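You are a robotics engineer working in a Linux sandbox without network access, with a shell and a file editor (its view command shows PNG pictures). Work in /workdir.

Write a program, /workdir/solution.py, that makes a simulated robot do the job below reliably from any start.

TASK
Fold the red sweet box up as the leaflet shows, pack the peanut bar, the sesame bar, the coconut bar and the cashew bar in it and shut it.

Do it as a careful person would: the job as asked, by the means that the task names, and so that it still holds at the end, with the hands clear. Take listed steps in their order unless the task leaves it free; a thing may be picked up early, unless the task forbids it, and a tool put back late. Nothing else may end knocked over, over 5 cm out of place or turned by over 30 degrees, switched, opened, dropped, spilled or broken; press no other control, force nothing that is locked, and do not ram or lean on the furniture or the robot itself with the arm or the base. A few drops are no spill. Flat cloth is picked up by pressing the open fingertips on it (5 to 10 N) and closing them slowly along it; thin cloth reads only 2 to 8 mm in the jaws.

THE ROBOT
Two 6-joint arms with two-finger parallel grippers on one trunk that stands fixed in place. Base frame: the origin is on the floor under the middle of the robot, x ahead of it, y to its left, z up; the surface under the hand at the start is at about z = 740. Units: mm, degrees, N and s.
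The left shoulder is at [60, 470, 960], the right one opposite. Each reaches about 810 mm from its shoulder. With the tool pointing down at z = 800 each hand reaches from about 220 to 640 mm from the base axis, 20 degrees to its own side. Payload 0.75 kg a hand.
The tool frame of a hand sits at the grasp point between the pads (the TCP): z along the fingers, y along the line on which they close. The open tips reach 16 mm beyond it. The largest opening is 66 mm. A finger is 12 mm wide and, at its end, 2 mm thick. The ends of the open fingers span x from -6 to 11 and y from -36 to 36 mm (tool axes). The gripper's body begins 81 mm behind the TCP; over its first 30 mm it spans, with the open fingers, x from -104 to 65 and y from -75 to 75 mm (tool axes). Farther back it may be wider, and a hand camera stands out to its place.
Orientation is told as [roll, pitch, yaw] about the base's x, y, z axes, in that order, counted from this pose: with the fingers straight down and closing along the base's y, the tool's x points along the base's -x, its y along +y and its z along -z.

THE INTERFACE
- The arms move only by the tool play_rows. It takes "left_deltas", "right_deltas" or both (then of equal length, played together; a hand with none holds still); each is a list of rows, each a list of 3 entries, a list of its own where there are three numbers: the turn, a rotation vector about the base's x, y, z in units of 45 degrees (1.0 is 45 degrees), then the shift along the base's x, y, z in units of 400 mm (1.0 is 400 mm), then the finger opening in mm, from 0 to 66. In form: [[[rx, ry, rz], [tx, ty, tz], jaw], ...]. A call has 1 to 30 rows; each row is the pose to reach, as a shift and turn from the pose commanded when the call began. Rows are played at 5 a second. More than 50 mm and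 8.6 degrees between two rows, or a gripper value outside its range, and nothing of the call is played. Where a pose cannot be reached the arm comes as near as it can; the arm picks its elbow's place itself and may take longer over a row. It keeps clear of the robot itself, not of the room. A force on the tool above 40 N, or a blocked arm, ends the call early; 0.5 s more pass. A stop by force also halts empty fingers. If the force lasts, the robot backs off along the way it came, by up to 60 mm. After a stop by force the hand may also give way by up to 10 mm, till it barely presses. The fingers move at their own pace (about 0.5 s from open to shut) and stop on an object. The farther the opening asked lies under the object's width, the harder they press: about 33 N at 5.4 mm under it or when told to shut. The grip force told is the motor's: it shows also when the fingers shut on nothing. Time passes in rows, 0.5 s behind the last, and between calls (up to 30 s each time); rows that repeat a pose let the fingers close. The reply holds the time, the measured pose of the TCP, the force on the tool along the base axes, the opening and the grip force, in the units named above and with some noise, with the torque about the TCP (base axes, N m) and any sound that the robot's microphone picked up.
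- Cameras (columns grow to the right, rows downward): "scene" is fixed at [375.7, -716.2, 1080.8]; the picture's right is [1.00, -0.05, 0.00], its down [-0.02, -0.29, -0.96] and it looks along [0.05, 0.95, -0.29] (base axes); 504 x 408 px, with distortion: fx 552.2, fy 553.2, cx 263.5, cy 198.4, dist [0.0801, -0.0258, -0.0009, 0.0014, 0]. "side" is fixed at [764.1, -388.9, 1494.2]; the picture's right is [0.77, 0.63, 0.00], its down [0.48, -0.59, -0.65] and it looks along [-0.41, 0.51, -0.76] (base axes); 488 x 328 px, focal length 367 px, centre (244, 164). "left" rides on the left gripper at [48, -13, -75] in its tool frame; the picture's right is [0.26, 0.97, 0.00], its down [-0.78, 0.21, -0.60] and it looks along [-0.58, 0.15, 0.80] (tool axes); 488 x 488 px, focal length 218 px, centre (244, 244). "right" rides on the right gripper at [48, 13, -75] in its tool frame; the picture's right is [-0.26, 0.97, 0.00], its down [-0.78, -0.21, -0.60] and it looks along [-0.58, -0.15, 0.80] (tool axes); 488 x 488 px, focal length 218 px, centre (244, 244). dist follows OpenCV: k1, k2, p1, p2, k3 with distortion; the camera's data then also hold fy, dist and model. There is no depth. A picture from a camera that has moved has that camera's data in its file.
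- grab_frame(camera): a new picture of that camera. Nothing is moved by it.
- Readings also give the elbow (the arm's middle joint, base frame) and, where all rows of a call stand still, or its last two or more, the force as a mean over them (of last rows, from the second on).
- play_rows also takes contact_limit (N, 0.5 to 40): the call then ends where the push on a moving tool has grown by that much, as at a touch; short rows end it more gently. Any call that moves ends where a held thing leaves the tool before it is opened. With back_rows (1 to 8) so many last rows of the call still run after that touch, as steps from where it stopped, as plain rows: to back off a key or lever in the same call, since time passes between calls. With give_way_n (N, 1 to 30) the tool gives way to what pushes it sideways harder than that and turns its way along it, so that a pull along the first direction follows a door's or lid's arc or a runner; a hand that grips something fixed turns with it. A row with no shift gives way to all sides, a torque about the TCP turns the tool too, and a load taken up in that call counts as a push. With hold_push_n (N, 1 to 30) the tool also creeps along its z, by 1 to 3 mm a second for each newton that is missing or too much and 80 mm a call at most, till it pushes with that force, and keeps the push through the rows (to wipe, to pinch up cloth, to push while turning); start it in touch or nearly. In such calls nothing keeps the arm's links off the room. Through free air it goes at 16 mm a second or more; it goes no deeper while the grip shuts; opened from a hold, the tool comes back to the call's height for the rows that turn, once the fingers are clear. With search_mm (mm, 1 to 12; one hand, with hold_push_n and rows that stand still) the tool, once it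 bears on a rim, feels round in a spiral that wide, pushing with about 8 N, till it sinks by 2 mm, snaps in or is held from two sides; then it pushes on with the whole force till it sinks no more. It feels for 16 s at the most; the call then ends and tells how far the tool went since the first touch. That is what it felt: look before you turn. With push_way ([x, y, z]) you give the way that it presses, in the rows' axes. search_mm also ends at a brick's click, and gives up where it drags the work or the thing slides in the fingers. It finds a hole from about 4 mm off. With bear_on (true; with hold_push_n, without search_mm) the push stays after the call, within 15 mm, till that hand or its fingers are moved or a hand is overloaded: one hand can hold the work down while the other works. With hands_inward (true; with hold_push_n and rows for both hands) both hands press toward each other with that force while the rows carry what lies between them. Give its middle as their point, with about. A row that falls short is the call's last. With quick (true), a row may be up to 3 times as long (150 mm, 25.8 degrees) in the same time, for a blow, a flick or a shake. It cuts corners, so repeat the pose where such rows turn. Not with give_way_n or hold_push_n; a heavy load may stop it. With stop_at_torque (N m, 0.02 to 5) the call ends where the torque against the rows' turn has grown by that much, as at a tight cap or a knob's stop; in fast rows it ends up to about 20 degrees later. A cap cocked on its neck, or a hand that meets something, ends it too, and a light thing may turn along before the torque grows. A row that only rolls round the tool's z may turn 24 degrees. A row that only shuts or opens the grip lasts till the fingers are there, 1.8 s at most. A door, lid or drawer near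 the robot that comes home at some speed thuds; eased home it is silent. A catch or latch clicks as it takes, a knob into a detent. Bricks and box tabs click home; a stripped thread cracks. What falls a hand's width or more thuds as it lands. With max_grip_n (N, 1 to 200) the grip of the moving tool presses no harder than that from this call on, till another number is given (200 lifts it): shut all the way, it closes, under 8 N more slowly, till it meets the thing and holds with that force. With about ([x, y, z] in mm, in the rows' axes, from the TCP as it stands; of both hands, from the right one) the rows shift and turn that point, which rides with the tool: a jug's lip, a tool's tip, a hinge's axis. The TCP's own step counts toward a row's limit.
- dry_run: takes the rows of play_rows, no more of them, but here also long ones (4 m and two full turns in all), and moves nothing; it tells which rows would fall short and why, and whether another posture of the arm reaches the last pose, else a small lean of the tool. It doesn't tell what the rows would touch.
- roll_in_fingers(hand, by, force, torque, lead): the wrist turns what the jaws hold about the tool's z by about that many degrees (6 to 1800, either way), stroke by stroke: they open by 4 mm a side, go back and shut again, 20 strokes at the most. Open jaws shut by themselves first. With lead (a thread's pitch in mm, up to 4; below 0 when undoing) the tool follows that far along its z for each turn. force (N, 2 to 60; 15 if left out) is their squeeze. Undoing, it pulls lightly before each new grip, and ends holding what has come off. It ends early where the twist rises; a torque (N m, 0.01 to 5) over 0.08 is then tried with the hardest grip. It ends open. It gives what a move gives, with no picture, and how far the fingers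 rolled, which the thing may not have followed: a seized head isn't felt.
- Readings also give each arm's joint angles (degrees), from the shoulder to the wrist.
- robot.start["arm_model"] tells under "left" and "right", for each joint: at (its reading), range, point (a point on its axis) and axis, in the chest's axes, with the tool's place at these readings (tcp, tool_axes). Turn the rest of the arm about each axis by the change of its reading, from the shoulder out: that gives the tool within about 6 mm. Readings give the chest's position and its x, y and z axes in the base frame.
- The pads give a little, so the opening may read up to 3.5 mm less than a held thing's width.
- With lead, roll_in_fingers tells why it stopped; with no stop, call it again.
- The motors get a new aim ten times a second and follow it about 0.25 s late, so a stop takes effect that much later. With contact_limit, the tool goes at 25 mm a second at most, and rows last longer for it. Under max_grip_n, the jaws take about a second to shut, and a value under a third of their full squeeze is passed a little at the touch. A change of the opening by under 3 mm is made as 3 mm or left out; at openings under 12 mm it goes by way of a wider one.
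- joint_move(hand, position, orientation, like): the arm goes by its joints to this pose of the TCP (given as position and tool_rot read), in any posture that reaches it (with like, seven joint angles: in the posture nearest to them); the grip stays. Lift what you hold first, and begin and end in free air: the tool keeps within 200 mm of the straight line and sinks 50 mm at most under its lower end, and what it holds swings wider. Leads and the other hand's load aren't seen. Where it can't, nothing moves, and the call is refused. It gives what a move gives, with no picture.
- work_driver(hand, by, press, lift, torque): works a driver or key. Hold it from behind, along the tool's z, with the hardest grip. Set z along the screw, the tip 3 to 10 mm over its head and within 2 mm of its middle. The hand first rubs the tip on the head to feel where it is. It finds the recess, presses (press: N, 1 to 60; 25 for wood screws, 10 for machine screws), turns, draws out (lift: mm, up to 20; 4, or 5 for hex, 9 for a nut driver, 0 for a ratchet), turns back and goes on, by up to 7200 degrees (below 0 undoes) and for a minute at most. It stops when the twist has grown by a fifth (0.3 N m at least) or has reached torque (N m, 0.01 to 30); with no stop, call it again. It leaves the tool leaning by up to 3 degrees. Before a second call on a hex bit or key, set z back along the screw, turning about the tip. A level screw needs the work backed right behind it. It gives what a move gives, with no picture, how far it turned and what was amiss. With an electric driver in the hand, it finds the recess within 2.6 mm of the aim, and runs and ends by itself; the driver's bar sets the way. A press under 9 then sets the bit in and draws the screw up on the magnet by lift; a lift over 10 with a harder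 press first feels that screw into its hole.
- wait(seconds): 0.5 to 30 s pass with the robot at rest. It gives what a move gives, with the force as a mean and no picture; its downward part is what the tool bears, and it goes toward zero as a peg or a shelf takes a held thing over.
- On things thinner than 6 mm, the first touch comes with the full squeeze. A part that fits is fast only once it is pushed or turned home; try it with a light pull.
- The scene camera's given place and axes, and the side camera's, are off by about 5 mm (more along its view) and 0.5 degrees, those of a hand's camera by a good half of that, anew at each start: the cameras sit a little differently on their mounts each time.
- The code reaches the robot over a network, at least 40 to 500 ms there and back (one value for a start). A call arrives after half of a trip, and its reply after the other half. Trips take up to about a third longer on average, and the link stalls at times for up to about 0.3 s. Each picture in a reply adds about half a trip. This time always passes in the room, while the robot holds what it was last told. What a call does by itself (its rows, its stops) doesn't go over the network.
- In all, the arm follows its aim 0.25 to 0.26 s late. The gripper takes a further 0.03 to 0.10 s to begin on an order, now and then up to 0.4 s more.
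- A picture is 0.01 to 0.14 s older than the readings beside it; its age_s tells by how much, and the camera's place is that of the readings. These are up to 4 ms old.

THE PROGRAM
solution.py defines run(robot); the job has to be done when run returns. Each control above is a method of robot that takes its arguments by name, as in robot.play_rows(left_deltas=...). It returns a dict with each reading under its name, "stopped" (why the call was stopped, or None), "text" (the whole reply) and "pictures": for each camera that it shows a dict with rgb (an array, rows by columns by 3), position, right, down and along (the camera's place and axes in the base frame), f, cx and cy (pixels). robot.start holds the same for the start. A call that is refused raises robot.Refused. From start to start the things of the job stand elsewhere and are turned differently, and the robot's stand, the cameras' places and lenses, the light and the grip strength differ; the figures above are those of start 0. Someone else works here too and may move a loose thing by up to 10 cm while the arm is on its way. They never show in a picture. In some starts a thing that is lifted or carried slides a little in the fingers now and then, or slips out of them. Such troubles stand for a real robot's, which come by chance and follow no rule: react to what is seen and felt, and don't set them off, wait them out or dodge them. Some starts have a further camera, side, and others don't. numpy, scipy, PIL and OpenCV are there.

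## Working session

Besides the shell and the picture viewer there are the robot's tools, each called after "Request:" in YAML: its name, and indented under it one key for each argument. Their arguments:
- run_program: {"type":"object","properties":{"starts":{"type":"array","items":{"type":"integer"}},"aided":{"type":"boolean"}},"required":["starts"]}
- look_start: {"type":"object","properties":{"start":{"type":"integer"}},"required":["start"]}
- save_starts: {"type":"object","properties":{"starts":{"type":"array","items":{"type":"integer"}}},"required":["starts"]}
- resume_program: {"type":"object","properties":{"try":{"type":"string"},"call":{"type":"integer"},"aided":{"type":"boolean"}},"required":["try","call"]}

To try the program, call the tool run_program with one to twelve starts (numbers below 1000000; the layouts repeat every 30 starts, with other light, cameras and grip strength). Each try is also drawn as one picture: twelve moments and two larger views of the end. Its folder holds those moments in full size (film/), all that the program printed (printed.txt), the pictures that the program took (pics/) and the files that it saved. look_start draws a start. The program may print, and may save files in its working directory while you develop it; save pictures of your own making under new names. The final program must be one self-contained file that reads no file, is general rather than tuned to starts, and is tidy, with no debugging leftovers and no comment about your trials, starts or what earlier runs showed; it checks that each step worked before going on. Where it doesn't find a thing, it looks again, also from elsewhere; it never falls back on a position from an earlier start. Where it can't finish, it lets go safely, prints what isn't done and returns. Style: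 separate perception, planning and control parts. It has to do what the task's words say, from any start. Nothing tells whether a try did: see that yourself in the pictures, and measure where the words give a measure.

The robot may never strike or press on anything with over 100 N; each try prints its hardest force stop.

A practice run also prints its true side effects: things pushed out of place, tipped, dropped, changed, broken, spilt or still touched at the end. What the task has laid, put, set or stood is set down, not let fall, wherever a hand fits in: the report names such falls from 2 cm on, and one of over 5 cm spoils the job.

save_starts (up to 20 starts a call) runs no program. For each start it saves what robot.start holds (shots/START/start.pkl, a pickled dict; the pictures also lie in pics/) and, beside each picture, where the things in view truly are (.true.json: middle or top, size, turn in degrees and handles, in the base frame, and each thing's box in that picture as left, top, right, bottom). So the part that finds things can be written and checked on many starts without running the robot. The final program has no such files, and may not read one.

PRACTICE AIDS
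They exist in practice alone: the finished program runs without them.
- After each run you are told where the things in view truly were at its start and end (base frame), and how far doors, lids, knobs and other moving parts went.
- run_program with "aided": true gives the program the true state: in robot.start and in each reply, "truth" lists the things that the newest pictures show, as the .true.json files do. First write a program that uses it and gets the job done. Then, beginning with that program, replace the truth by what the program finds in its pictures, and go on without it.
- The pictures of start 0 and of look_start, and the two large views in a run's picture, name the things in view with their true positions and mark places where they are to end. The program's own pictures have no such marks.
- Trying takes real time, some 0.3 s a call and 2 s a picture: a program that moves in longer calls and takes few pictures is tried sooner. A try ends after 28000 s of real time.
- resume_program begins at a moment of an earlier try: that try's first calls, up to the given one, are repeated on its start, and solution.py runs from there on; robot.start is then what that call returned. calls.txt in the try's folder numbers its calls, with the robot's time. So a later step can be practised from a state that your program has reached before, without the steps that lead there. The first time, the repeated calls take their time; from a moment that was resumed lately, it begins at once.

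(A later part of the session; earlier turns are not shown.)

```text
truly, parts that move: red sweet box inner wall turns from 90 (shut) to 0 (open) degrees: 0 at the start, 0 to 128.2 on the way, 89.4 at the end; red sweet box wall top turns from 90 (shut) to 0 (open) degrees: 0 at the start, 0 to 93.9 on the way, 89.6 at the end; red sweet box front wall turns from 90 (shut) to 0 (open) degrees: -0 at the start, -0.1 to 90.7 on the way, 89.3 at the end; red sweet box left front ear turns from 90 (shut) to 0 (open) degrees: -0 at the start, -36 to 135.8 on the way, 89.5 at the end; red sweet box right back ear turns from 90 (shut) to 0 (open) degrees: 0 at the start, -24.4 to 135.4 on the way, 89.3 at the end; red sweet box right front ear turns from 90 (shut) to 0 (open) degrees: -0 at the start, -24.4 to 135.7 on the way, 89.5 at the end; red sweet box right lid wing turns from 90 (shut) to 0 (open) degrees: 0 at the start, -0.5 to 160.2 on the way, 92.4 at the end; red sweet box right side turns from 90 (shut) to 0 (open) degrees: -0 at the start, -0 to 144.7 on the way, 89.7 at the end
The box is folded, packed and shut.

start 99: the program ran to its end; ended at 1620 s after 701 calls; force stops 0; side effects: none; picture: runs/064_start99/film.png
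truly, at the start (base frame, mm): red sweet box middle [366.0, 148.0, 741.0], turned -127.0 degrees; peanut bar middle [487.0, 382.0, 748.0], turned 98.0 degrees; red sweet box inside top [367.0, 147.0, 743.0], turned -127.0 degrees; sesame bar middle [329.0, 418.0, 748.0], turned -82.0 degrees; coconut bar middle [301.0, -80.0, 748.0], turned 129.0 degrees; cashew bar middle [527.0, -116.0, 748.0], turned 160.0 degrees; red sweet box right side middle [292.0, 50.0, 741.0], turned to 0.0 degrees (shut 90.0, open 0.0); red sweet box right back ear middle [358.0, 1.0, 741.0], turned to 0.0 degrees (shut 90.0, open 0.0); red sweet box right front ear middle [224.0, 102.0, 741.0], turned to -0.0 degrees (shut 90.0, open 0.0); red sweet box left front ear middle [371.0, 296.0, 741.0], turned to -0.0 degrees (shut 90.0, open 0.0); red sweet box right lid wing middle [429.0, -40.0, 741.0], turned to 0.0 degrees (shut 90.0, open 0.0); red sweet box left side middle [439.0, 245.0, 741.0], turned to 0.0 degrees (shut 90.0, open 0.0); red sweet box back wall middle [432.0, 98.0, 741.0], turned to -0.0 degrees (shut 90.0, open 0.0); red sweet box front wall middle [299.0, 198.0, 741.0], turned to -0.0 degrees (shut 90.0, open 0.0); red sweet box left back ear middle [505.0, 195.0, 741.0], turned to 0.0 degrees (shut 90.0, open 0.0); red sweet box lid middle [494.0, 51.0, 741.0], turned to -0.0 degrees (shut 90.0, open 0.0)
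truly, at the end (base frame, mm): red sweet box middle [347.0, 1.0, 741.0], turned -6.0 degrees; peanut bar middle [414.0, -6.0, 751.0], turned 84.0 degrees; red sweet box inside top [347.0, 3.0, 743.0], turned -6.0 degrees; sesame bar middle [283.0, 12.0, 751.0], turned -99.0 degrees; coconut bar middle [375.0, 8.0, 751.0], turned -90.0 degrees; cashew bar middle [329.0, 0.0, 751.0], turned -97.0 degrees; red sweet box wall top middle [341.0, -58.0, 783.0], turned to 88.8 degrees (shut 90.0, open 0.0); red sweet box front wall middle [341.0, -62.0, 762.0], turned to 89.2 degrees (shut 90.0, open 0.0); red sweet box back wall middle [353.0, 64.0, 762.0], turned to 87.0 degrees (shut 90.0, open 0.0); red sweet box inner wall middle [341.0, -55.0, 763.0], turned to 90.2 degrees (shut 90.0, open 0.0); red sweet box left back ear middle [275.0, 68.0, 762.0], turned to 89.3 degrees (shut 90.0, open 0.0); red sweet box lid flap middle [342.0, -50.0, 764.0], turned to 85.2 degrees (shut 90.0, open 0.0); red sweet box right front ear middle [417.0, -66.0, 762.0], turned to 89.5 degrees (shut 90.0, open 0.0); red sweet box left front ear middle [265.0, -51.0, 762.0], turned to 89.5 degrees (shut 90.0, open 0.0); red sweet box right back ear middle [431.0, 52.0, 762.0], turned to 89.3 degrees (shut 90.0, open 0.0); red sweet box lid middle [348.0, 8.0, 781.0], turned to 94.2 degrees (shut 90.0, open 0.0)
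truly, parts that move: red sweet box right side turns from 90 (shut) to 0 (open) degrees: 0 at the start, 0 to 147.3 on the way, 89.2 at the end; red sweet box right back ear turns from 90 (shut) to 0 (open) degrees: 0 at the start, -31.6 to 135.7 on the way, 89.3 at the end; red sweet box right front ear turns from 90 (shut) to 0 (open) degrees: -0 at the start, -31.6 to 135.9 on the way, 89.5 at the end; red sweet box left front ear turns from 90 (shut) to 0 (open) degrees: -0 at the start, -50.2 to 136.2 on the way, 89.5 at the end; red sweet box right lid wing turns from 90 (shut) to 0 (open) degrees: 0 at the start, -0.2 to 160.7 on the way, 91.6 at the end; red sweet box left side turns from 90 (shut) to 0 (open) degrees: 0 at the start, 0 to 151.9 on the way, 89.4 at the end; red sweet box back wall turns from 90 (shut) to 0 (open) degrees: -0 at the start, -0.1 to 90.7 on the way, 87 at the end; red sweet box front wall turns from 90 (shut) to 0 (open) degrees: -0 at the start, -0.1 to 90.7 on the way, 89.2 at the end
The box is folded, packed and shut.

start 100: the program ran to its end; ended at 1746 s after 823 calls; force stops 1, the hardest at 40 N; side effects: none; picture: runs/064_start100/film.png
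truly, at the start (base frame, mm): red sweet box middle [439.0, -52.0, 742.0], turned 24.0 degrees; peanut bar middle [255.0, 286.0, 748.0], turned -76.0 degrees; red sweet box inside top [438.0, -51.0, 743.0], turned 24.0 degrees; sesame bar middle [358.0, 290.0, 748.0], turned -111.0 degrees; coconut bar middle [302.0, -238.0, 748.0], turned -32.0 degrees; cashew bar middle [592.0, -232.0, 748.0], turned -11.0 degrees; red sweet box left front ear middle [362.0, -179.0, 742.0], turned to -0.0 degrees (shut 90.0, open 0.0); red sweet box left side middle [327.0, -102.0, 742.0], turned to -0.0 degrees (shut 90.0, open 0.0); red sweet box wall top middle [483.0, -150.0, 742.0], turned to 0.0 degrees (shut 90.0, open 0.0); red sweet box inner wall middle [492.0, -171.0, 742.0], turned to 0.0 degrees (shut 90.0, open 0.0); red sweet box front wall middle [473.0, -128.0, 742.0], turned to -0.0 degrees (shut 90.0, open 0.0); red sweet box left back ear middle [294.0, -26.0, 742.0], turned to 0.0 degrees (shut 90.0, open 0.0); red sweet box back wall middle [405.0, 24.0, 742.0], turned to -0.0 degrees (shut 90.0, open 0.0); red sweet box left lid wing middle [270.0, 52.0, 742.0], turned to 0.0 degrees (shut 90.0, open 0.0); red sweet box lid flap middle [343.0, 162.0, 742.0], turned to -0.0 degrees (shut 90.0, open 0.0); red sweet box right front ear middle [585.0, -80.0, 742.0], turned to -0.0 degrees (shut 90.0, open 0.0)
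truly, at the end (base frame, mm): red sweet box middle [337.0, -1.0, 741.0], turned -171.0 degrees; peanut bar middle [199.0, 204.0, 748.0], turned -72.0 degrees; red sweet box inside top [337.0, -2.0, 743.0], turned -171.0 degrees; sesame bar middle [362.0, 292.0, 748.0], turned -179.0 degrees; coconut bar middle [280.0, -273.0, 748.0], turned -59.0 degrees; cashew bar middle [592.0, -232.0, 748.0], turned -11.0 degrees; red sweet box lid flap middle [365.0, -168.0, 864.0], turned to 63.1 degrees (shut 90.0, open 0.0); red sweet box right lid wing middle [263.0, -141.0, 820.0], turned to 93.7 degrees (shut 90.0, open 0.0); red sweet box lid middle [359.0, -134.0, 808.0], turned to 9.8 degrees (shut 90.0, open 0.0); red sweet box wall top middle [327.0, 58.0, 783.0], turned to 88.9 degrees (shut 90.0, open 0.0); red sweet box front wall middle [327.0, 61.0, 762.0], turned to 89.2 degrees (shut 90.0, open 0.0); red sweet box inner wall middle [328.0, 54.0, 763.0], turned to 90.1 degrees (shut 90.0, open 0.0); red sweet box left front ear middle [403.0, 70.0, 762.0], turned to 89.5 degrees (shut 90.0, open 0.0); red sweet box left lid wing middle [452.0, -110.0, 820.0], turned to 95.2 degrees (shut 90.0, open 0.0); red sweet box right front ear middle [253.0, 46.0, 762.0], turned to 89.5 degrees (shut 90.0, open 0.0); white dumpling middle [328.0, 414.0, 759.0], turned 52.0 degrees
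truly, parts that move: red sweet box left front ear turns from 90 (shut) to 0 (open) degrees: -0 at the start, -46.6 to 136.5 on the way, 89.5 at the end; red sweet box left side turns from 90 (shut) to 0 (open) degrees: -0 at the start, -0 to 151 on the way, 89.1 at the end; red sweet box wall top turns from 90 (shut) to 0 (open) degrees: 0 at the start, 0 to 93.9 on the way, 88.9 at the end; red sweet box inner wall turns from 90 (shut) to 0 (open) degrees: 0 at the start, 0 to 127.7 on the way, 90.1 at the end; red sweet box front wall turns from 90 (shut) to 0 (open) degrees: -0 at the start, -0.1 to 90.7 on the way, 89.2 at the end; red sweet box left back ear turns from 90 (shut) to 0 (open) degrees: 0 at the start, -46.5 to 135.5 on the way, 83.9 at the end; red sweet box back wall turns from 90 (shut) to 0 (open) degrees: -0 at the start, -0.2 to 85.2 on the way, 36.4 at the end; red sweet box left lid wing turns from 90 (shut) to 0 (open) degrees: 0 at the start, -0.3 to 167.9 on the way, 95.2 at the end
Trouble in break_edge: stopped in row 10 (right hand): the force on the tool passed its limit at 40 N (the readings are from after the stop); the commanded pose is now the measured one
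Trouble in move_bar: the peanut bar is not where it was
Trouble in move_bar: a pose was out of reach
Trouble in move_bar: a pose was out of reach
Trouble in move_bar: a pose was out of reach
Trouble in move_bar: a pose was out of reach
Trouble in move_bar: a pose was out of reach
Trouble in move_bar: a pose was out of reach
Trouble in move_bar: a pose was out of reach
Giving up, because the peanut bar cannot be packed. Not done: pack the four bars, shut the lid.

start 101: the program ran to its end; ended at 1400 s after 687 calls; force stops 0; side effects: none; picture: runs/064_start101/film.png
truly, at the start (base frame, mm): red sweet box middle [350.0, 56.0, 741.0], turned -112.0 degrees; peanut bar middle [228.0, 425.0, 748.0], turned -170.0 degrees; red sweet box inside top [352.0, 55.0, 743.0], turned -112.0 degrees; sesame bar middle [326.0, 358.0, 748.0], turned 85.0 degrees; coconut bar middle [252.0, -176.0, 748.0], turned 35.0 degrees; cashew bar middle [500.0, -181.0, 748.0], turned 161.0 degrees; red sweet box right side middle [304.0, -57.0, 741.0], turned to 0.0 degrees (shut 90.0, open 0.0); red sweet box right back ear middle [381.0, -88.0, 741.0], turned to 0.0 degrees (shut 90.0, open 0.0); red sweet box back wall middle [427.0, 25.0, 741.0], turned to -0.0 degrees (shut 90.0, open 0.0); red sweet box right lid wing middle [460.0, -110.0, 741.0], turned to 0.0 degrees (shut 90.0, open 0.0); red sweet box right front ear middle [226.0, -25.0, 741.0], turned to -0.0 degrees (shut 90.0, open 0.0); red sweet box left front ear middle [318.0, 201.0, 741.0], turned to -0.0 degrees (shut 90.0, open 0.0); red sweet box lid middle [500.0, -5.0, 741.0], turned to -0.0 degrees (shut 90.0, open 0.0); red sweet box left side middle [396.0, 169.0, 741.0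], turned to 0.0 degrees (shut 90.0, open 0.0); red sweet box front wall middle [273.0, 88.0, 741.0], turned to -0.0 degrees (shut 90.0, open 0.0); red sweet box wall top middle [251.0, 97.0, 741.0], turned to -0.0 degrees (shut 90.0, open 0.0)
truly, at the end (base frame, mm): red sweet box middle [340.0, 5.0, 741.0], turned -8.0 degrees; peanut bar middle [228.0, 425.0, 748.0], turned -170.0 degrees; red sweet box inside top [340.0, 7.0, 743.0], turned -8.0 degrees; sesame bar middle [326.0, 358.0, 748.0], turned 85.0 degrees; coconut bar middle [253.0, -199.0, 748.0], turned -30.0 degrees; cashew bar middle [508.0, -192.0, 748.0], turned -120.0 degrees; red sweet box lid flap middle [363.0, 170.0, 869.0], turned to 58.6 degrees (shut 90.0, open 0.0); red sweet box lid middle [358.0, 137.0, 810.0], turned to 10.4 degrees (shut 90.0, open 0.0); red sweet box left lid wing middle [263.0, 140.0, 822.0], turned to 96.9 degrees (shut 90.0, open 0.0); red sweet box wall top middle [332.0, -54.0, 783.0], turned to 87.6 degrees (shut 90.0, open 0.0); red sweet box front wall middle [332.0, -57.0, 762.0], turned to 89.2 degrees (shut 90.0, open 0.0); red sweet box inner wall middle [333.0, -50.0, 763.0], turned to 91.4 degrees (shut 90.0, open 0.0); red sweet box right lid wing middle [451.0, 114.0, 822.0], turned to 97.3 degrees (shut 90.0, open 0.0); red sweet box right front ear middle [408.0, -64.0, 762.0], turned to 89.5 degrees (shut 90.0, open 0.0); red sweet box left front ear middle [257.0, -43.0, 762.0], turned to 89.5 degrees (shut 90.0, open 0.0); red sweet box back wall middle [351.0, 83.0, 754.0], turned to 38.3 degrees (shut 90.0, open 0.0)
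truly, parts that move: red sweet box right side turns from 90 (shut) to 0 (open) degrees: 0 at the start, 0 to 145.9 on the way, 89.1 at the end; red sweet box right back ear turns from 90 (shut) to 0 (open) degrees: 0 at the start, -27.7 to 135.4 on the way, 84.1 at the end; red sweet box back wall turns from 90 (shut) to 0 (open) degrees: -0 at the start, -0.4 to 86.4 on the way, 38.3 at the end; red sweet box right lid wing turns from 90 (shut) to 0 (open) degrees: 0 at the start, -0.2 to 163.5 on the way, 97.3 at the end; red sweet box right front ear turns from 90 (shut) to 0 (open) degrees: -0 at the start, -27.7 to 136 on the way, 89.5 at the end; red sweet box left front ear turns from 90 (shut) to 0 (open) degrees: -0 at the start, -31.4 to 136 on the way, 89.5 at the end; red sweet box lid turns from 90 (shut) to 0 (open) degrees: -0 at the start, -0 to 16.6 on the way, 10.4 at the end; red sweet box left side turns from 90 (shut) to 0 (open) degrees: 0 at the start, 0 to 147.3 on the way, 89.4 at the end
Trouble in move_bar: a pose was out of reach
Trouble in move_bar: no hand can take the peanut bar
Trouble in move_bar: no hand can take the peanut bar
Trouble in move_bar: no hand can take the peanut bar
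Trouble in move_bar: no hand can take the peanut bar
Trouble in move_bar: no hand can take the peanut bar
Trouble in move_bar: no hand can take the peanut bar
Trouble in move_bar: no hand can take the peanut bar
Giving up, because the peanut bar cannot be packed. Not done: pack the four bars, shut the lid.
```

View /workdir/runs/064_start91/film.png

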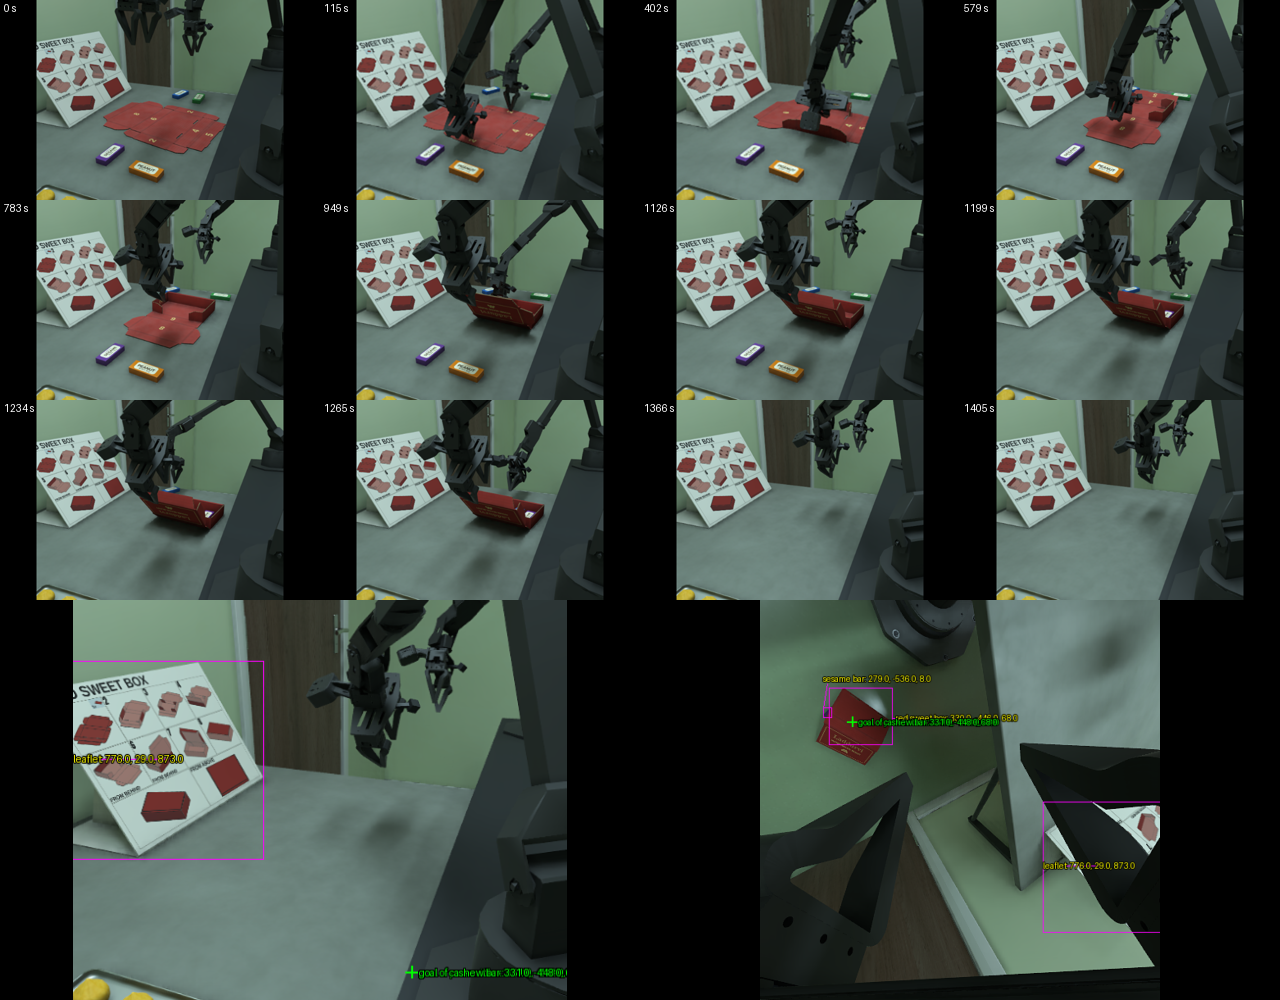

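```bash
cd /workdir && cp solution.py dev/solution_064.py && ls runs/064_start91 runs/064_start91/pics | tail -30; tail -45 runs/064_start91/calls.txt | cut -c1-220; grep -n "def shut_lid" -A75 src/60_folds.py
```

```text
730_right.json
730_right.png
731_left.json
731_left.png
734_right.json
734_right.png
735_left.json
735_left.png
736_scene.json
736_scene.png
739_right.json
739_right.png
740_left.json
740_left.png
743_right.json
743_right.png
744_left.json
744_left.png
745_scene.json
745_scene.png
748_right.json
748_right.png
749_left.json
749_left.png
752_right.json
752_right.png
753_left.json
753_left.png
754_scene.json
754_scene.png
671 1324.8 s play_rows
672 1325.0 s grab_frame
673 1325.1 s grab_frame
674 1326.7 s grab_frame
675 1329.5 s play_rows
676 1330.9 s play_rows
677 1332.0 s play_rows
678 1334.1 s play_rows
679 1336.8 s play_rows
680 1336.9 s grab_frame
681 1337.0 s grab_frame
682 1339.4 s play_rows
683 1342.3 s play_rows
684 1342.3 s grab_frame
685 1342.4 s grab_frame
686 1342.5 s grab_frame
687 1348.4 s grab_frame
688 1348.5 s grab_frame
689 1353.3 s play_rows
690 1358.2 s play_rows
691 1358.2 s grab_frame
692 1358.3 s grab_frame
693 1362.8 s play_rows
694 1366.1 s play_rows
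695 1366.1 s grab_frame
696 1366.2 s grab_frame
697 1366.3 s grab_frame
698 1375.3 s play_rows
699 1378.6 s play_rows
700 1378.6 s grab_frame
701 1378.7 s grab_frame
702 1383.0 s play_rows
703 1386.2 s play_rows
704 1386.3 s grab_frame
705 1386.4 s grab_frame
706 1386.5 s grab_frame
707 1393.1 s play_rows
708 1396.4 s play_rows
709 1396.5 s grab_frame
710 1396.5 s grab_frame
711 1400.8 s play_rows
712 1404.1 s play_rows
713 1404.4 s grab_frame
714 1404.5 s grab_frame
715 1404.6 s grab_frame
370:    def shut_lid(self, more):
371-        """Lower the lid, tuck the flap in and press the lid home; if the flap is not in, let the lid rise again."""
372-        force = self.lower_lid()
373-        self.look(("lid", "flap"))
374-        self.tuck_flap(force, more)
375-        self.look(("lid",))
376-        box = self.box
377-        if more < 2 and not flap_tucked(box, self.rig.view("left")):
378-            self.follow("right", [self.lid_grip(box, slope) for slope in (70, 55)])
379-            self.suppose({"back": 52, "lid": 48, "flap": 62})
380-            self.leave("right", jaw=66, back=100)
381-            return
382-        top, forces = Pose(box.at(-42, 0, 72), box.R @ leaning(40, 180, 90)), {"left": np.zeros(3), "right": force}
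383-        self.approach("left", top)
384-        for height, slope, back in ((54, 84, 87), (48, 86, 89), (44.5 - more, 88, 90)):
385-            poses = {"left": top.but(at=box.at(-42, 0, height)), "right": self.lid_grip(box, slope, back)}
386-            forces = self.drive_hands(poses, [box.R[:, 0], UP], forces, most=12)
387-        self.dwell()
388-        self.suppose({"back": 89, "lid": 92, "flap": 88})
389-        self.leave("right", jaw=min(66, self.rig.goal("right").jaw + 6), back=25)
390-        self.rig.move({"right": self.rig.goal("right").shifted(80 * box.R[:, 0] + 50 * UP)})
391-        self.leave("left", back=70)
```

```bash
cd /workdir && sed -n 640,676p runs/064_start91/calls.txt | cut -c1-200; ls runs/064_start91/pics/*.png | tail -45 | xargs -n1 basename | tr '\n' ' '; ls runs/064_start91; sed -n 290,369p src/60_folds.py; cat mont.py
```

```text
640 1272.8 s play_rows
641 1274.1 s play_rows
642 1275.5 s play_rows
643 1276.8 s play_rows
644 1282.6 s play_rows
645 1284.2 s play_rows
646 1288.8 s wait
647 1292.3 s play_rows
648 1292.4 s grab_frame
649 1294.8 s play_rows
650 1294.9 s grab_frame
651 1295.0 s grab_frame
652 1299.9 s play_rows
653 1301.2 s play_rows
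654 1303.4 s play_rows
655 1304.5 s play_rows
656 1305.5 s play_rows
657 1306.4 s play_rows
658 1308.0 s play_rows
659 1309.4 s play_rows
660 1310.4 s play_rows
661 1311.3 s play_rows
662 1312.3 s play_rows
663 1313.7 s play_rows
664 1314.8 s play_rows
665 1315.8 s play_rows
666 1316.8 s play_rows
667 1317.8 s play_rows
668 1320.2 s play_rows
669 1322.1 s play_rows
670 1322.2 s grab_frame
671 1324.8 s play_rows
672 1325.0 s grab_frame
673 1325.1 s grab_frame
674 1326.7 s grab_frame
675 1329.5 s play_rows
676 1330.9 s play_rows
641_right.png 642_scene.png 648_right.png 650_right.png 651_left.png 652_scene.png 654_right.png 655_scene.png 661_right.png 662_scene.png 669_right.png 671_right.png 672_left.png 673_scene.png 675_right.png 676_scene.png 687_right.png 689_right.png 690_scene.png 709_right.png 711_right.png 712_scene.png 713_right.png 719_right.png 720_left.png 723_right.png 724_left.png 725_scene.png 726_right.png 727_left.png 730_right.png 731_left.png 734_right.png 735_left.png 736_scene.png 739_right.png 740_left.png 743_right.png 744_left.png 745_scene.png 748_right.png 749_left.png 752_right.png 753_left.png 754_scene.png calls.txt
film
film.png
pics
printed.txt
solution.py
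        box, wing, to = self.box, side + " wing", min(176, 165 + 5 * more)
        grip = self.handy("right", lambda a: straddling(box, side, a), box[wing], to)
        across = box.R[:, 1]
        force = -3 * SIGN[side] * across
        self.approach("right", grip(box[wing] - 20), back=35)
        for angle in (110, 135, 152, to):
            force = self.drive("right", grip(angle), across, force, most=12)
        self.dwell()
        self.follow("right", [grip(120), grip(85)], step=8)
        self.suppose({wing: 95})
        self.leave("right", jaw=56)

    def hold_front(self, v=40):
        self.press("left", -50, v, 44.5, tilt=48, force=20, toward=self.box.yaw + 180, yaw=self.box.yaw + 90)

    def fold_flap(self, more):
        self.hold_front()
        box, to = self.box, 105 + 4 * more

        def grip(angle):
            folded = box.folded({"back": box["back"] - 7 * angle / to, "flap": angle})
            return on_panel(folded, "flap", 229, -30, CARD / 2, leaning(90, 0, 90))

        self.swing("right", "flap", grip, to, 28, step=10)
        self.suppose({"back": box["back"] - 6})
        self.leave("left")

    def lid_grip(self, box, slope, back=86):
        """The right hand with one fingertip on the back wall and one on the lid, which is level at slope 90."""
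        folded = box.folded({"back": back, "lid": slope - back + 90})
        on_lid = folded.at(150.4, -15, 0, "lid")
        span = (on_lid - folded.at(93.4, -15, 0, "back")) @ box.R
        return hooking(box, on_lid, 0, np.arctan2(span[2], -span[0]) / DEG, np.linalg.norm(span), upper=True)

    def lower_lid(self):
        """Push the lid over, swing a finger behind the back wall and bring the lid half down; returns the force."""
        self.hold_front()
        box = self.box
        along, outside, raised = box.R[:, 0], -box.axes[INDEX["lid"]][:, 2], box["back"] + box["lid"]

        def touch(back, lid):
            reach = np.interp(back + lid, (50, 68, 94, 116), (88, 82, 66, 54))
            tilt = np.interp(back + lid, (50, 68, 94, 116), (76, 68, 58, 48))
            on_lid = box.folded({"back": back, "lid": lid}).at(103.4 + reach, -15, 0, "lid")
            return hooking(box, on_lid, 0, tilt, 0, upper=True)

        self.approach("right", touch(box["back"], box["lid"]).shifted(10 * outside), back=40)
        self.follow("right", [touch(*stage) for stage in ((58, 9), (79, 13), (82, 30)) if sum(stage) > raised + 8]
                    + [hooking(box, box.at(41, -15, 79), 0, tilt, jaw, upper=True, push=-3 * along)
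                       for tilt, jaw in ((36, 0), (34, 30), (34, 66), (34, 66), (52, 66))], step=10)
        force = self.drive("right", self.lid_grip(box, 55), [along, UP], -2 * along - 3 * UP, most=10)
        self.suppose({"back": 86, "lid": 59})
        self.dwell(4)
        self.leave("left", back=60)
        return force

    def tuck_flap(self, force, more):
        """Bend the flap in with the left fingertip while the lid comes down, till it is behind the front wall."""
        rig, box = self.rig, self.box
        along, ways, fold = box.R[:, 0], [box.R[:, 0], UP], 107 + 5 * more

        def guide(slope, flap):
            folded = box.folded({"back": 86, "lid": slope + 4, "flap": flap})
            tilt = np.interp(slope + flap, (60, 110), (12, 48))
            return Pose(folded.at(236.9 - more, 0, -1, "flap"), box.R @ leaning(tilt, 180, 90))

        first = box["back"] + box["lid"] - 90, box["flap"]
        self.approach("left", guide(*first).shifted(-6 * box.axes[INDEX["flap"]][:, 2]), back=35)
        forces = {"left": np.zeros(3), "right": force}
        for slope, flap, added in ((55, 25, 0), (56, 52, 0), (58, 82, 4), (62, fold - 5, 2), (68, fold, 1),
                                   (74, fold, 0), (78, fold - 4, 0)):
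            if flap > first[1] + 10:
                forces = {"left": forces["left"] + added * along, "right": forces["right"] - 0.7 * added * along}
                poses = {"left": guide(slope, flap), "right": self.lid_grip(box, slope)}
                forces = self.drive_hands(poses, ways, forces, most=18)
        out = rig.goal("left").but(push=(0, 0, 0)).shifted(-14 * along)
        rig.move({"left": [out, out.backed(30)], "right": self.lid_grip(box, 81).but(push=force)}, 7, free=False)
        self.suppose({"back": 86, "lid": 85, "flap": 92})
        self.leave("left")

import sys, numpy as np
from PIL import Image, ImageDraw
def mont(files, out, cols=3, scale=1.0, crop=None, labels=None):
    ims=[]
    for i,f in enumerate(files):
        im=Image.open(f).convert('RGB') if isinstance(f,str) else Image.fromarray(f)
        if crop: im=im.crop(crop)
        if scale!=1: im=im.resize((int(im.width*scale),int(im.height*scale)),Image.LANCZOS)
        d=ImageDraw.Draw(im); d.text((3,3),labels[i] if labels else (f[-28:] if isinstance(f,str) else str(i)),fill=(255,255,0))
        ims.append(im)
    w=max(i.width for i in ims); h=max(i.height for i in ims)
    rows=(len(ims)+cols-1)//cols
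    M=Image.new('RGB',(w*cols,h*rows))
    for i,im in enumerate(ims): M.paste(im,((i%cols)*w,(i//cols)*h))
    M.save(out)
if __name__=='__main__':
    mont(sys.argv[4:],sys.argv[1],int(sys.argv[2]),float(sys.argv[3]))
```

```bash
cd /workdir && cat src/30_control.py src/50_skills.py
```

```text
# ======================================================================= control

class Mirror:
    """The robot with left and right exchanged, so that one plan serves a box on either half of the table."""

    def __init__(self, robot):
        start = robot.start
        self.robot, self.Refused, self.start = robot, robot.Refused, self._reflect(start)
        self.start["chest position"] = FLIP * start["chest position"]
        self.start["chest axes"] = np.outer(FLIP, FLIP) * start["chest axes"]
        self.start["arm_model"] = {}
        for hand in HANDS:
            model = start["arm_model"][OTHER[hand]]
            self.start["arm_model"][hand] = {
                **model, "point": FLIP * model["point"], "axis": -FLIP * model["axis"], "tcp": FLIP * model["tcp"],
                "tool_axes": np.outer(FLIP, FLIP) * model["tool_axes"]}

    @staticmethod
    def _reflect(reply):
        seen = {"stopped": reply.get("stopped"), "text": reply.get("text"), "pictures": {}}
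        for hand in HANDS:
            for key, factor in (("_position", FLIP), ("_tool_rot", -FLIP), ("_force", FLIP), ("_torque", -FLIP),
                                ("_joint angles", 1), ("_finger_gap", 1), ("_gripper_force", 1)):
                if OTHER[hand] + key in reply:
                    seen[hand + key] = np.multiply(factor, reply[OTHER[hand] + key])
        for name, picture in (reply.get("pictures") or {}).items():
            rgb, dist = picture["rgb"], picture.get("dist")
            seen["pictures"][OTHER.get(name, name)] = {
                **picture, **{key: FLIP * picture[key] for key in ("position", "down", "along")},
                "right": -FLIP * picture["right"], "rgb": rgb[:, ::-1], "cx": rgb.shape[1] - picture["cx"],
                "dist": None if dist is None else vec(1, 1, 1, -1, 1) * dist}
        return seen

    def play_rows(self, left_deltas=None, right_deltas=None, **options):
        for key, rows in (("right_deltas", left_deltas), ("left_deltas", right_deltas)):
            if rows:
                options[key] = [[(-FLIP * spin).tolist(), (FLIP * shift).tolist(), jaw] for spin, shift, jaw in rows]
        return self._reflect(self.robot.play_rows(**options))

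    def grab_frame(self, camera):
        return self._reflect(self.robot.grab_frame(camera=OTHER.get(camera, camera)))

    def wait(self, seconds):
        return self._reflect(self.robot.wait(seconds=seconds))


class Pose:
    """A true pose of a hand: where its point (tool frame) is, its axes, its opening and its push.

    load holds points, in the tool frame, on a bar between the fingers.
    """

    def __init__(self, at, R, jaw=0.0, point=TIP, push=(0, 0, 0), load=None):
        self.at, self.R, self.jaw, self.point, self.push = vec(*at), R, float(jaw), point, vec(*push)
        self.load = load

    @property
    def tcp(self):
        return self.at - self.R @ self.point

    def but(self, **changes):
        return Pose(**{**vars(self), **changes})

    def shifted(self, shift):
        return self.but(at=self.at + shift)

    def turned(self, pivot, rotvec):
        return self.but(at=pivot + turn(rotvec) @ (self.at - pivot), R=turn(rotvec) @ self.R)

    def backed(self, distance):
        return self.but(at=self.at - distance * self.R[:, 2], push=(0, 0, 0))

    def flipped(self):
        """The same place of the fingers with the hand turned half round."""
        return self.but(R=self.R @ np.diag([-1, -1, 1]), point=self.point * vec(-1, -1, 1) + vec(2 * TIP_X, 0, 0))

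    def outline(self):
        parts = hand_parts(self.jaw) if self.load is None else [self.load, *hand_parts(BAR[1])]
        return np.vstack(parts) @ self.R.T + self.tcp

    def fingertips(self):
        points = np.vstack(hand_parts(self.jaw)[:2])
        return points[points[:, 2] > 3] @ self.R.T + self.tcp

    def toward(self, other, share):
        start = self.tcp + self.R @ other.point
        return Pose(start + (other.at - start) * share, turn(turn_of(other.R @ self.R.T) * share) @ self.R,
                    self.jaw + (other.jaw - self.jaw) * share, other.point,
                    self.push + (other.push - self.push) * share, other.load)

    def off(self, other):
        """A distance that takes in place, turn and opening."""
        return (np.linalg.norm(self.tcp - other.tcp) + 2 * np.linalg.norm(turn_of(self.R @ other.R.T))
                + 0.3 * abs(self.jaw - other.jaw))


class Arm:
    """What is known of one arm: its readings, its command, and how the joints trail that command."""

    FRICTION = vec(0.17, 0.73, 0.42, 0.22, 0.27, 0.2)
    STIFFNESS = vec(70, 240, 250, 85, 250, 20) * 1000 * DEG ** 2
    WEIGHT = 9.0

    def __init__(self, hand, chain, reply):
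        self.hand, self.chain = hand, chain
        self.read(reply)
        self.jaw = min(66.0, self.gap)
        self.offset, self.friction, self.lean = np.zeros(6), self.FRICTION.copy(), np.zeros(6)
        self.doubt = np.tile(np.diag([0.3, 0.05]) ** 2, (6, 1, 1))
        self.resync()

    def read(self, reply):
        hand = self.hand
        if hand + "_position" in reply:
            rough = np.array(reply[hand + "_joint angles"])[[0, 1, 3, 4, 5, 6]]
            pose = vec(*reply[hand + "_position"]), attitude(*reply[hand + "_tool_rot"])
            self.q = self.chain.solve(*pose, rough)[0]
            self.gap, self.grip = reply[hand + "_finger_gap"], reply[hand + "_gripper_force"]
            self.force, self.torque = vec(*reply[hand + "_force"]), vec(*reply[hand + "_torque"])

    def aim(self, q, lead=0.0):
        """The command that holds the joints at q against the hand's weight, led by further degrees."""
        p, R = self.chain.pose(q)
        sag = self.WEIGHT * self.chain.jacobian(q, p - 100 * R[:, 2])[2] / self.STIFFNESS
        p, R = self.chain.pose(q + sag + lead)
        return p + self.offset[:3], turn(self.offset[3:]) @ R

    def give(self, point):
        """The mm by which this point of the hand yields to a newton, as a matrix."""
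        J = self.chain.jacobian(self.q, point)[:3]
        return J / self.STIFFNESS @ J.T

    def resync(self):
        """The command is unknown after a call that ended early: start anew from the readings."""
        self.command = self.aim(self.q)
        self.doubt[:, 0, 0] += 0.5 ** 2
        self.goal = None

    def learn(self, wanted, travelled):
        """Correct the command's offset and the joints' friction by how far they ended from the wanted angles."""
        change = np.zeros((6, 2))
        for j in range(6):
            self.doubt[j, 0, 0] += 0.03 ** 2 + (0.001 * min(travelled, 150)) ** 2
            h = vec(1, self.lean[j])
            gain = self.doubt[j] @ h / (h @ self.doubt[j] @ h + 0.07 ** 2)
            change[j] = gain * (wanted[j] - self.q[j])
            self.doubt[j] -= np.outer(gain, h @ self.doubt[j])
        self.offset += self.chain.jacobian(self.q) @ change[:, 0]
        self.friction = np.clip(self.friction + change[:, 1], 0.5 * self.FRICTION, 1.5 * self.FRICTION)


class Rig:
    """Moves the hands through true poses and takes pictures."""

    def __init__(self, robot):
        start = robot.start
        self.robot, self.reply = robot, start
        chains = {h: Chain(start["arm_model"][h], start["chest position"], start["chest axes"]) for h in HANDS}
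        self.world = World(chains)
        self.arms = {h: Arm(h, chains[h], start) for h in HANDS}
        self.holds, self.clicked = {}, False

    def view(self, name, picture=None):
        view = View(name, picture or self.robot.grab_frame(camera=name)["pictures"][name])
        if name in HANDS:
            arm, (offset, axes) = self.arms[name], camera_mount(name)
            R = view.told_R @ axes.T
            view.q, view.gap = arm.chain.solve(view.told_eye - R @ offset, R, arm.q)[0], arm.gap
        self.world.place(view)
        for hand, arm in self.arms.items():
            view.cover(self.world.parts(hand, arm.q, arm.gap)[:2 if hand == name else None])
        return view

    def pose(self, hand, point=TIP):
        """Where the hand truly is."""
        arm = self.arms[hand]
        p, R = self.world.tool(hand, arm.q)
        return Pose(p + R @ point, R, arm.jaw, point)

    def goal(self, hand):
        """Where the hand was last told to be."""
        return self.arms[hand].goal or self.pose(hand)

    def bulk(self, hand):
        """Points on a hand and, with a margin, around its forearm."""
        elbow, _, wrist = self.world.chains[hand].frames(self.arms[hand].q)[2][2:5]
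        return np.vstack([self.goal(hand).outline(), *(p + 60 * BALL for p in np.linspace(elbow, wrist, 9))])

    def move(self, paths, step=30.0, swing=7.0, free=True, within=None, **options):
        """Take hands through their waypoints together, in rows of so many mm and degrees.

        free: the hands end touching nothing; within: then mend the last pose till it is that near (mm).
        Hands that do not end free are kept in holds.
        """
        paths = {h: [w] if isinstance(w, Pose) else list(w) for h, w in paths.items()}
        self.holds = {h: pose for h, pose in self.holds.items() if h not in paths}
        self._run(paths, step, swing, free, options)
        if not free:
            self.holds.update({h: w[-1] for h, w in paths.items()})
        for _ in range(3 if within else 0):
            off = {h: w[-1:] for h, w in paths.items()
                   if np.linalg.norm(self.pose(h, w[-1].point).at - w[-1].at) > within}
            if not off or any(np.linalg.norm(self.arms[h].force) > 20 for h in off):
                break
            for hand in off:
                self.arms[hand].goal = None
            self._run(off, step, swing, True, options)

    def _run(self, paths, step, swing, free, options):
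        """Play paths to their end; card that slips off a finger stops a call, and then the rest is played anew."""
        for _ in range(10):
            self._press_again()
            rows = self._interpolate(paths, step, swing)
            if self._play(rows, free, options):
                return
            carrying = free and any(w[-1].load is not None for w in rows.values())
            if carrying or "left the tool" not in (self.reply["stopped"] or ""):
                break
            here = {h: self.pose(h).but(jaw=self.arms[h].gap) for h in rows}
            reached = np.argmin(sum(vec(*map(here[h].off, rows[h])) for h in rows))
            paths = {h: w[min(reached + 1, len(w) - 1):] for h, w in rows.items()}
        raise Trouble(self.reply["stopped"] or "a pose was out of reach")

    def _interpolate(self, paths, step, swing):
        now, rows = {h: self.goal(h) for h in paths}, {h: [] for h in paths}
        for k in range(max(map(len, paths.values()))):
            then = {h: w[min(k, len(w) - 1)] for h, w in paths.items()}
            n = max(max(np.linalg.norm(then[h].tcp - now[h].tcp) / step,
                        np.linalg.norm(turn_of(then[h].R @ now[h].R.T)) / swing,
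                        np.linalg.norm(then[h].push - now[h].push) / 3) for h in paths)
            n = max(1, int(np.ceil(n - 0.05)))
            for h in paths:
                rows[h] += [now[h].toward(then[h], (i + 1) / n) for i in range(n)]
            now = then
        return rows

    def _commands(self, hand, poses, free):
        """Commanded poses that lead the joints by their friction; also the last wanted readings."""
        arm, commands = self.arms[hand], []
        q = arm.q if arm.goal is None else self.world.joints(hand, arm.goal.tcp, arm.goal.R, arm.q)[0]
        anchor = q.copy()
        for pose in poses:
            q, miss = self.world.joints(hand, pose.tcp, pose.R, q)
            if miss > 3:
                raise Trouble(f"the {hand} hand cannot reach {np.round(pose.at)}")
            moved = np.abs(q - anchor) > 0.04
            arm.lean[moved], anchor[moved] = np.sign(q - anchor)[moved], q[moved]
            load = pose.push @ arm.chain.jacobian(q, pose.at)[:3] / arm.STIFFNESS
            commands.append((*arm.aim(q, load + arm.friction * arm.lean), pose.jaw))
        if free:
            commands += [commands[-1]] * 2 + [(*arm.aim(q), poses[-1].jaw)]
        return commands, q

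    def _within_row_limits(self, commands):
        last, rows = {h: self.arms[h].command for h in commands}, {h: [] for h in commands}
        for row in zip(*commands.values()):
            steps = {h: (p - last[h][0], turn_of(R @ last[h][1].T), jaw) for h, (p, R, jaw) in zip(commands, row)}
            n = 1 + int(max(max(np.linalg.norm(shift) / 48, np.linalg.norm(spin) / 8.4)
                            for shift, spin, _ in steps.values()))
            for hand, (shift, spin, jaw) in steps.items():
                p, R = last[hand][:2]
                rows[hand] += [(p + shift * k / n, turn(spin * k / n) @ R, jaw) for k in range(1, n + 1)]
                last[hand] = rows[hand][-1]
        return rows

    def _play(self, rows, free, options):
        commands, wanted, before = {}, {}, {h: self.pose(h).at for h in rows}
        for hand, poses in rows.items():
            if self.arms[hand].goal is None:
                self.arms[hand].lean[:] = 0
            commands[hand], wanted[hand] = self._commands(hand, poses, free)
        commands = self._within_row_limits(commands)
        while any(commands.values()):
            deltas = {}
            for hand, chunk in commands.items():
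                arm = self.arms[hand]
                p0, R0 = arm.command
                deltas[hand + "_deltas"] = [[(turn_of(R @ R0.T) / 45).tolist(), ((p - p0) / 400).tolist(), jaw]
                                            for p, R, jaw in chunk[:30]]
                *arm.command, arm.jaw = chunk[:30][-1]
                commands[hand] = chunk[30:]
            if not self.call(self.robot.play_rows, **deltas, **options):
                for hand in HANDS if self.reply["stopped"] else rows:
                    self.arms[hand].resync()
                return False
        for hand, poses in rows.items():
            arm = self.arms[hand]
            arm.goal = poses[-1]
            if free:
                arm.learn(wanted[hand], np.linalg.norm(self.pose(hand).at - before[hand]))
        return True

    def _press_again(self):
        """A stop slackens both arms, so a hand that was holding something has to press anew."""
        for _ in range(4):
            slack = {h: [pose] for h, pose in self.holds.items() if self.arms[h].goal is None}
            if slack:
                self._play(self._interpolate(slack, 10, 5), False, {})

    def call(self, control, **arguments):
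        """Use a control of the robot and take in its readings; tells whether it ran to its end."""
        try:
            self.reply = control(**arguments)
        except self.robot.Refused as refusal:
            for arm in self.arms.values():
                arm.resync()
            raise Trouble(f"the robot refused a call: {refusal}") from refusal
        for arm in self.arms.values():
            arm.read(self.reply)
        self.clicked |= "click" in self.reply["text"]
        return not self.reply["stopped"] and "out of reach" not in self.reply["text"]


# ======================================================================== skills

class Moves:
    """What the hands do at every step: travel, look, hold down, pinch, let go."""

    def __init__(self, rig):
        self.rig, self.world = rig, rig.world
        self.bars, self.seen, self.cluttered, self.tried = {}, set(), None, []

    @property
    def box(self):
        return self.world.box

    def room(self, hand=None, but=None):
        """What is in the way, but for one bar; for a given hand that includes the other arm."""
        clouds = [bar.outline() for name, bar in self.bars.items() if name != but]
        return Room(self.box, np.vstack(clouds + [self.rig.bulk(OTHER[hand]) if hand else BALL]))

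    def suppose(self, angles):
        """Note what an action should have made of these creases, until they are seen."""
        for name, angle in angles.items():
            self.world.expect(name, angle, 7)

    def dwell(self, seconds=7.0):
        """Give a crease the time to take its set."""
        self.rig.call(self.rig.robot.wait, seconds=seconds)

    def way(self, hand, pose, near):
        """A free way to near, from where a hand can go on to pose."""
        rig, other = self.rig, OTHER[hand]
        if hand in rig.holds:
            self.leave(hand)
        if other not in rig.holds and apart(rig.goal(other), pose) < 45:
            aside = max((vantage(self.box, other).shifted(vec(0, SIGN[other] * y, 0)) for y in range(0, 330, 80)),
                        key=lambda place: min(60, apart(place, pose)))
            rig.move({other: route(self.world, other, rig.goal(other), aside, self.room(other))}, 45, 8)
        return route(self.world, hand, rig.goal(hand), near, self.room(hand))

    def travel(self, hand, pose, within=None):
        if hand in self.rig.holds or self.rig.goal(hand).off(pose) > 12 or within:
            self.rig.move({hand: self.way(hand, pose, pose)}, 45, 8, within=within)

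    def approach(self, hand, pose, back=30.0, via=None, within=1.0):
        """Go to a pose at the box, the last stretch along the fingers or from a shift via.

        Unless the other hand holds the box, first make sure from there that it has not been moved.
        """
        near = pose.backed(back) if via is None else pose.shifted(via)
        way = self.way(hand, pose, near)
        if not self.rig.holds:
            self.rig.move({hand: way}, 45, 8)
            if displaced(self.box, [self.rig.view(hand), self.rig.view("scene")]):
                raise Trouble("the box has been moved")
            way = []
        last = pose.toward(near, 8 / np.linalg.norm(near.at - pose.at))
        self.rig.move({hand: way + [last, pose]}, 40, 8, within=within)

    def handy(self, hand, grip, *span):
        """grip(value) gives poses over a span of values; returns it with the hand the easier way round."""
        room = self.room(hand if OTHER[hand] in self.rig.holds else None)
        return max(grip, lambda value: grip(value).flipped(),
                   key=lambda g: ease(self.world, hand, [g(value) for value in np.linspace(*span, 7)], room))

    def follow(self, hand, poses, step=6.0):
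        self.rig.move({hand: poses}, step, 5, free=False)

    def drive_hands(self, poses, ways, forces, most=15.0):
        """Go to poses against creases, adding to the force where a hand lags along these ways; returns the forces."""
        rig, ways, forces, lags = self.rig, np.atleast_2d(ways), dict(forces), {}
        for _ in range(4):
            rig.move({h: [pose.but(push=pose.push + forces[h])] * 2 for h, pose in poses.items()}, 4, 5, free=False)
            for hand, pose in poses.items():
                lag = ways @ (pose.at - rig.pose(hand, pose.point).at)
                gain, lags[hand] = 0.9 if lag @ lags.get(hand, lag) > 0 else 0.5, lag
                force = forces[hand] + gain * np.linalg.solve(ways @ rig.arms[hand].give(pose.at) @ ways.T, lag) @ ways
                forces[hand] = force * min(1, most / (np.linalg.norm(force) + 1e-6))
            if max(map(np.linalg.norm, lags.values())) < 2.3:
                break
        return forces

    def drive(self, hand, pose, ways, force, most=15.0):
        return self.drive_hands({hand: pose}, ways, {hand: force}, most)[hand]

    def press(self, hand, u, v, w=CARD + 1, tilt=35.0, force=18.0, toward=None, yaw=0.0):
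        """Hold the card down with the shut fingertips, the wrist leaning to the hand's own side."""
        touch = Pose(self.box.at(u, v, w), leaning(tilt, SIGN[hand] * 90 if toward is None else toward, yaw))
        if hand not in self.rig.holds or self.rig.holds[hand].off(touch) > 10:
            self.approach(hand, touch.shifted(6 * UP), within=2)
            self.rig.move({hand: [touch, touch.but(push=-force * UP)]}, 4, free=False)

    def pinch(self, hand, grip, opening=26.0):
        self.approach(hand, grip.but(jaw=opening, push=(0, 0, 0)), back=35)
        self.rig.move({hand: [grip] * 3}, free=False)

    def leave(self, hand, jaw=None, back=45.0):
        """Stop pushing, open if asked, and draw back along the fingers."""
        here = self.rig.goal(hand)
        poses = [here.shifted(-0.2 * here.push).but(push=(0, 0, 0), load=None)]
        if jaw is not None:
            poses += [poses[0].but(jaw=jaw)] * 3
        self.rig.move({hand: poses + [poses[-1].backed(back)]}, 15, max_grip_n=200)

    def let_go(self):
        """Free both hands from wherever they are at the work; one that cannot draw back far stays near."""
        for hand in sorted(HANDS, key=lambda h: self.rig.goal(h).push[2], reverse=True):
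            arm = self.rig.arms[hand]
            if hand in self.rig.holds or self.room().clearance(self.rig.pose(hand).outline()) < 12:
                jaw = min(66, arm.gap + 18) if arm.gap > 1 else None
                for back in (45, 20, 0):
                    with suppress(Trouble):
                        self.leave(hand, jaw, back)
                        break

    def stand_back(self):
        self.let_go()
        for hand in HANDS:
            self.travel(hand, vantage(self.box, hand))

    def look(self, creases=(), thorough=False):
        """Find the box, its angles at these creases, and the bars, by the fixed camera and the free hands' cameras."""
        rig = self.rig
        hands = [hand for hand in HANDS if hand not in rig.holds]
        views = [rig.view(hand) for hand in hands if rig.goal(hand).off(vantage(self.box, hand)) > 60]
        for second in (True, False)[not thorough:]:
            for hand in hands:
                self.travel(hand, vantage(self.box, hand, second))
            views += [rig.view(hand) for hand in hands]
        views.append(rig.view("scene"))
        if self.world.update(views, list(creases)) >= 60:
            self.track_bars(views)
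        elif thorough:
            raise Trouble("the box cannot be seen")
        else:
            self.look(creases, thorough=True)

    def track_bars(self, views):
        found = {name: find_bar(self.box, views, name, bar, 0.5) for name, bar in self.bars.items()}
        self.seen = {name for name, bar in found.items() if bar and bar.off(self.bars[name]) < 170}
        self.bars.update({name: found[name] for name in self.seen})

    def overhead(self, x, y):
        """Pictures of both hands from high above the two halves of the table."""
        for hand, s in SIGN.items():
            self.travel(hand, Pose((x, self.box.p[1] + s * y, TABLE + 210), DOWNWARD, 66))
        return [self.rig.view(hand) for hand in HANDS]

    def survey(self, views=None):
        """Find the bars and the bare table from above, looking from further places while a bar is missing."""
        if not views:
            views = self.overhead(430, 230) + self.overhead(300, 230) + self.overhead(280, 110)
            views.append(self.rig.view("scene"))
        fallen = [name for name, bar in self.bars.items() if bar.fallen]
        for further in ((), (480, 300), (370, 120)):
            views += self.overhead(*further) if further else []
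            for view in views:
                self.world.place(view)
            finders = {name: find_fallen_bar if name in fallen else find_bar for name in HUES}
            found = {name: find(self.box, views, name, self.bars.get(name)) for name, find in finders.items()}
            if all(found.values()):
                break
        self.seen = {name for name in HUES if found[name]}
        self.bars = {name: found[name] or self.bars[name] for name in HUES if found[name] or name in fallen}
        table = lattice(np.arange(170, 640, 4), np.arange(-560, 560, 4), TABLE)
        cluttered = table[~bare_table(views, table, self.box.p[1])]
        known = cKDTree(np.vstack([self.box.rim(), *(bar.outline() for bar in self.bars.values())]))
        self.cluttered = cluttered[known.query(cluttered)[0] > 16, :2]

    def from_the_sides(self, shift, roll, pitch, yaw):
        """Pictures of both hands from leaning poses on either side of the blank."""
        middle = vec(np.clip(self.box.p[0], 360, 400), self.box.p[1], TABLE)
        for hand, s in SIGN.items():
            self.travel(hand, Pose(middle + vec(1, s, 1) * shift, attitude(-s * roll, pitch, s * yaw), 66))
        return [self.rig.view(hand) for hand in HANDS]

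    def get_bearings(self):
        """Find the blank, learn from it where the hands and the cameras truly are, and find the bars."""
        rig, world = self.rig, self.world
        scene, *views = [rig.view(name, rig.robot.start["pictures"][name]) for name in ("scene", *HANDS)]
        for _ in range(4):
            blanks = find_blank([scene, *views])
            world.assume(search_place(blanks[0], [scene]) if blanks else FLAT.moved(370, 0, 0))
            views += self.overhead(300, 230) + self.overhead(430, 230) + self.from_the_sides((-20, 150, 130), 40, 0, 0)
            scene = rig.view("scene")
            if blanks and not displaced(self.box, [scene]):
                break
            views = [] if blanks else views
        else:
            raise Trouble("the flat red box is not to be seen lying still")
        world.calibrate(blanks, scene, views)
        for pose in (((-30, 130, 90), 20, -15, -35), ((-20, 150, 60), 45, 10, 25)):
            closer, scene = self.from_the_sides(*pose), rig.view("scene")
            if displaced(self.box, [scene, *closer]):
                world.update([scene, *closer], [])
            world.absorb(closer, (16, 10, 6, 3, 3), fingers=True)
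        self.survey(views + [scene])
```

```bash
cd /workdir && P=runs/064_start91/pics; python3 mont.py tmp/a.png 4 0.75 $P/687_right.png $P/689_right.png $P/690_scene.png $P/709_right.png $P/711_right.png $P/712_scene.png $P/713_right.png $P/719_right.png $P/720_left.png $P/723_right.png $P/724_left.png $P/725_scene.png; cat $P/711_right.json | head -c 900; echo; sed -n 620,645p runs/064_start91/calls.txt | tr '\n' ';'; ls runs/064_start91/film
```

```text
{"position": [282.9, -240.9, 978.2], "right": [0.2722, 0.8296, 0.4874], "down": [0.7877, -0.483, 0.3823], "along": [0.5527, 0.2799, -0.785], "f": 217.5, "cx": 244.0, "cy": 244.0, "age_s": 0.127}
620 1242.4 s play_rows;621 1246.3 s play_rows;622 1246.4 s grab_frame;623 1246.5 s grab_frame;624 1248.5 s play_rows;625 1249.8 s play_rows;626 1251.2 s play_rows;627 1252.6 s play_rows;628 1253.3 s play_rows;629 1255.7 s play_rows;630 1255.8 s grab_frame;631 1259.9 s play_rows;632 1260.0 s grab_frame;633 1260.1 s grab_frame;634 1260.2 s grab_frame;635 1264.8 s play_rows;636 1264.8 s grab_frame;637 1264.9 s grab_frame;638 1266.5 s play_rows;639 1268.9 s play_rows;640 1272.8 s play_rows;641 1274.1 s play_rows;642 1275.5 s play_rows;643 1276.8 s play_rows;644 1282.6 s play_rows;645 1284.2 s play_rows;00_0s.png
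01_115s.png
02_402s.png
03_579s.png
04_783s.png
05_949s.png
06_1126s.png
07_1199s.png
08_1234s.png
09_1265s.png
10_1366s.png
11_1405s.png
```

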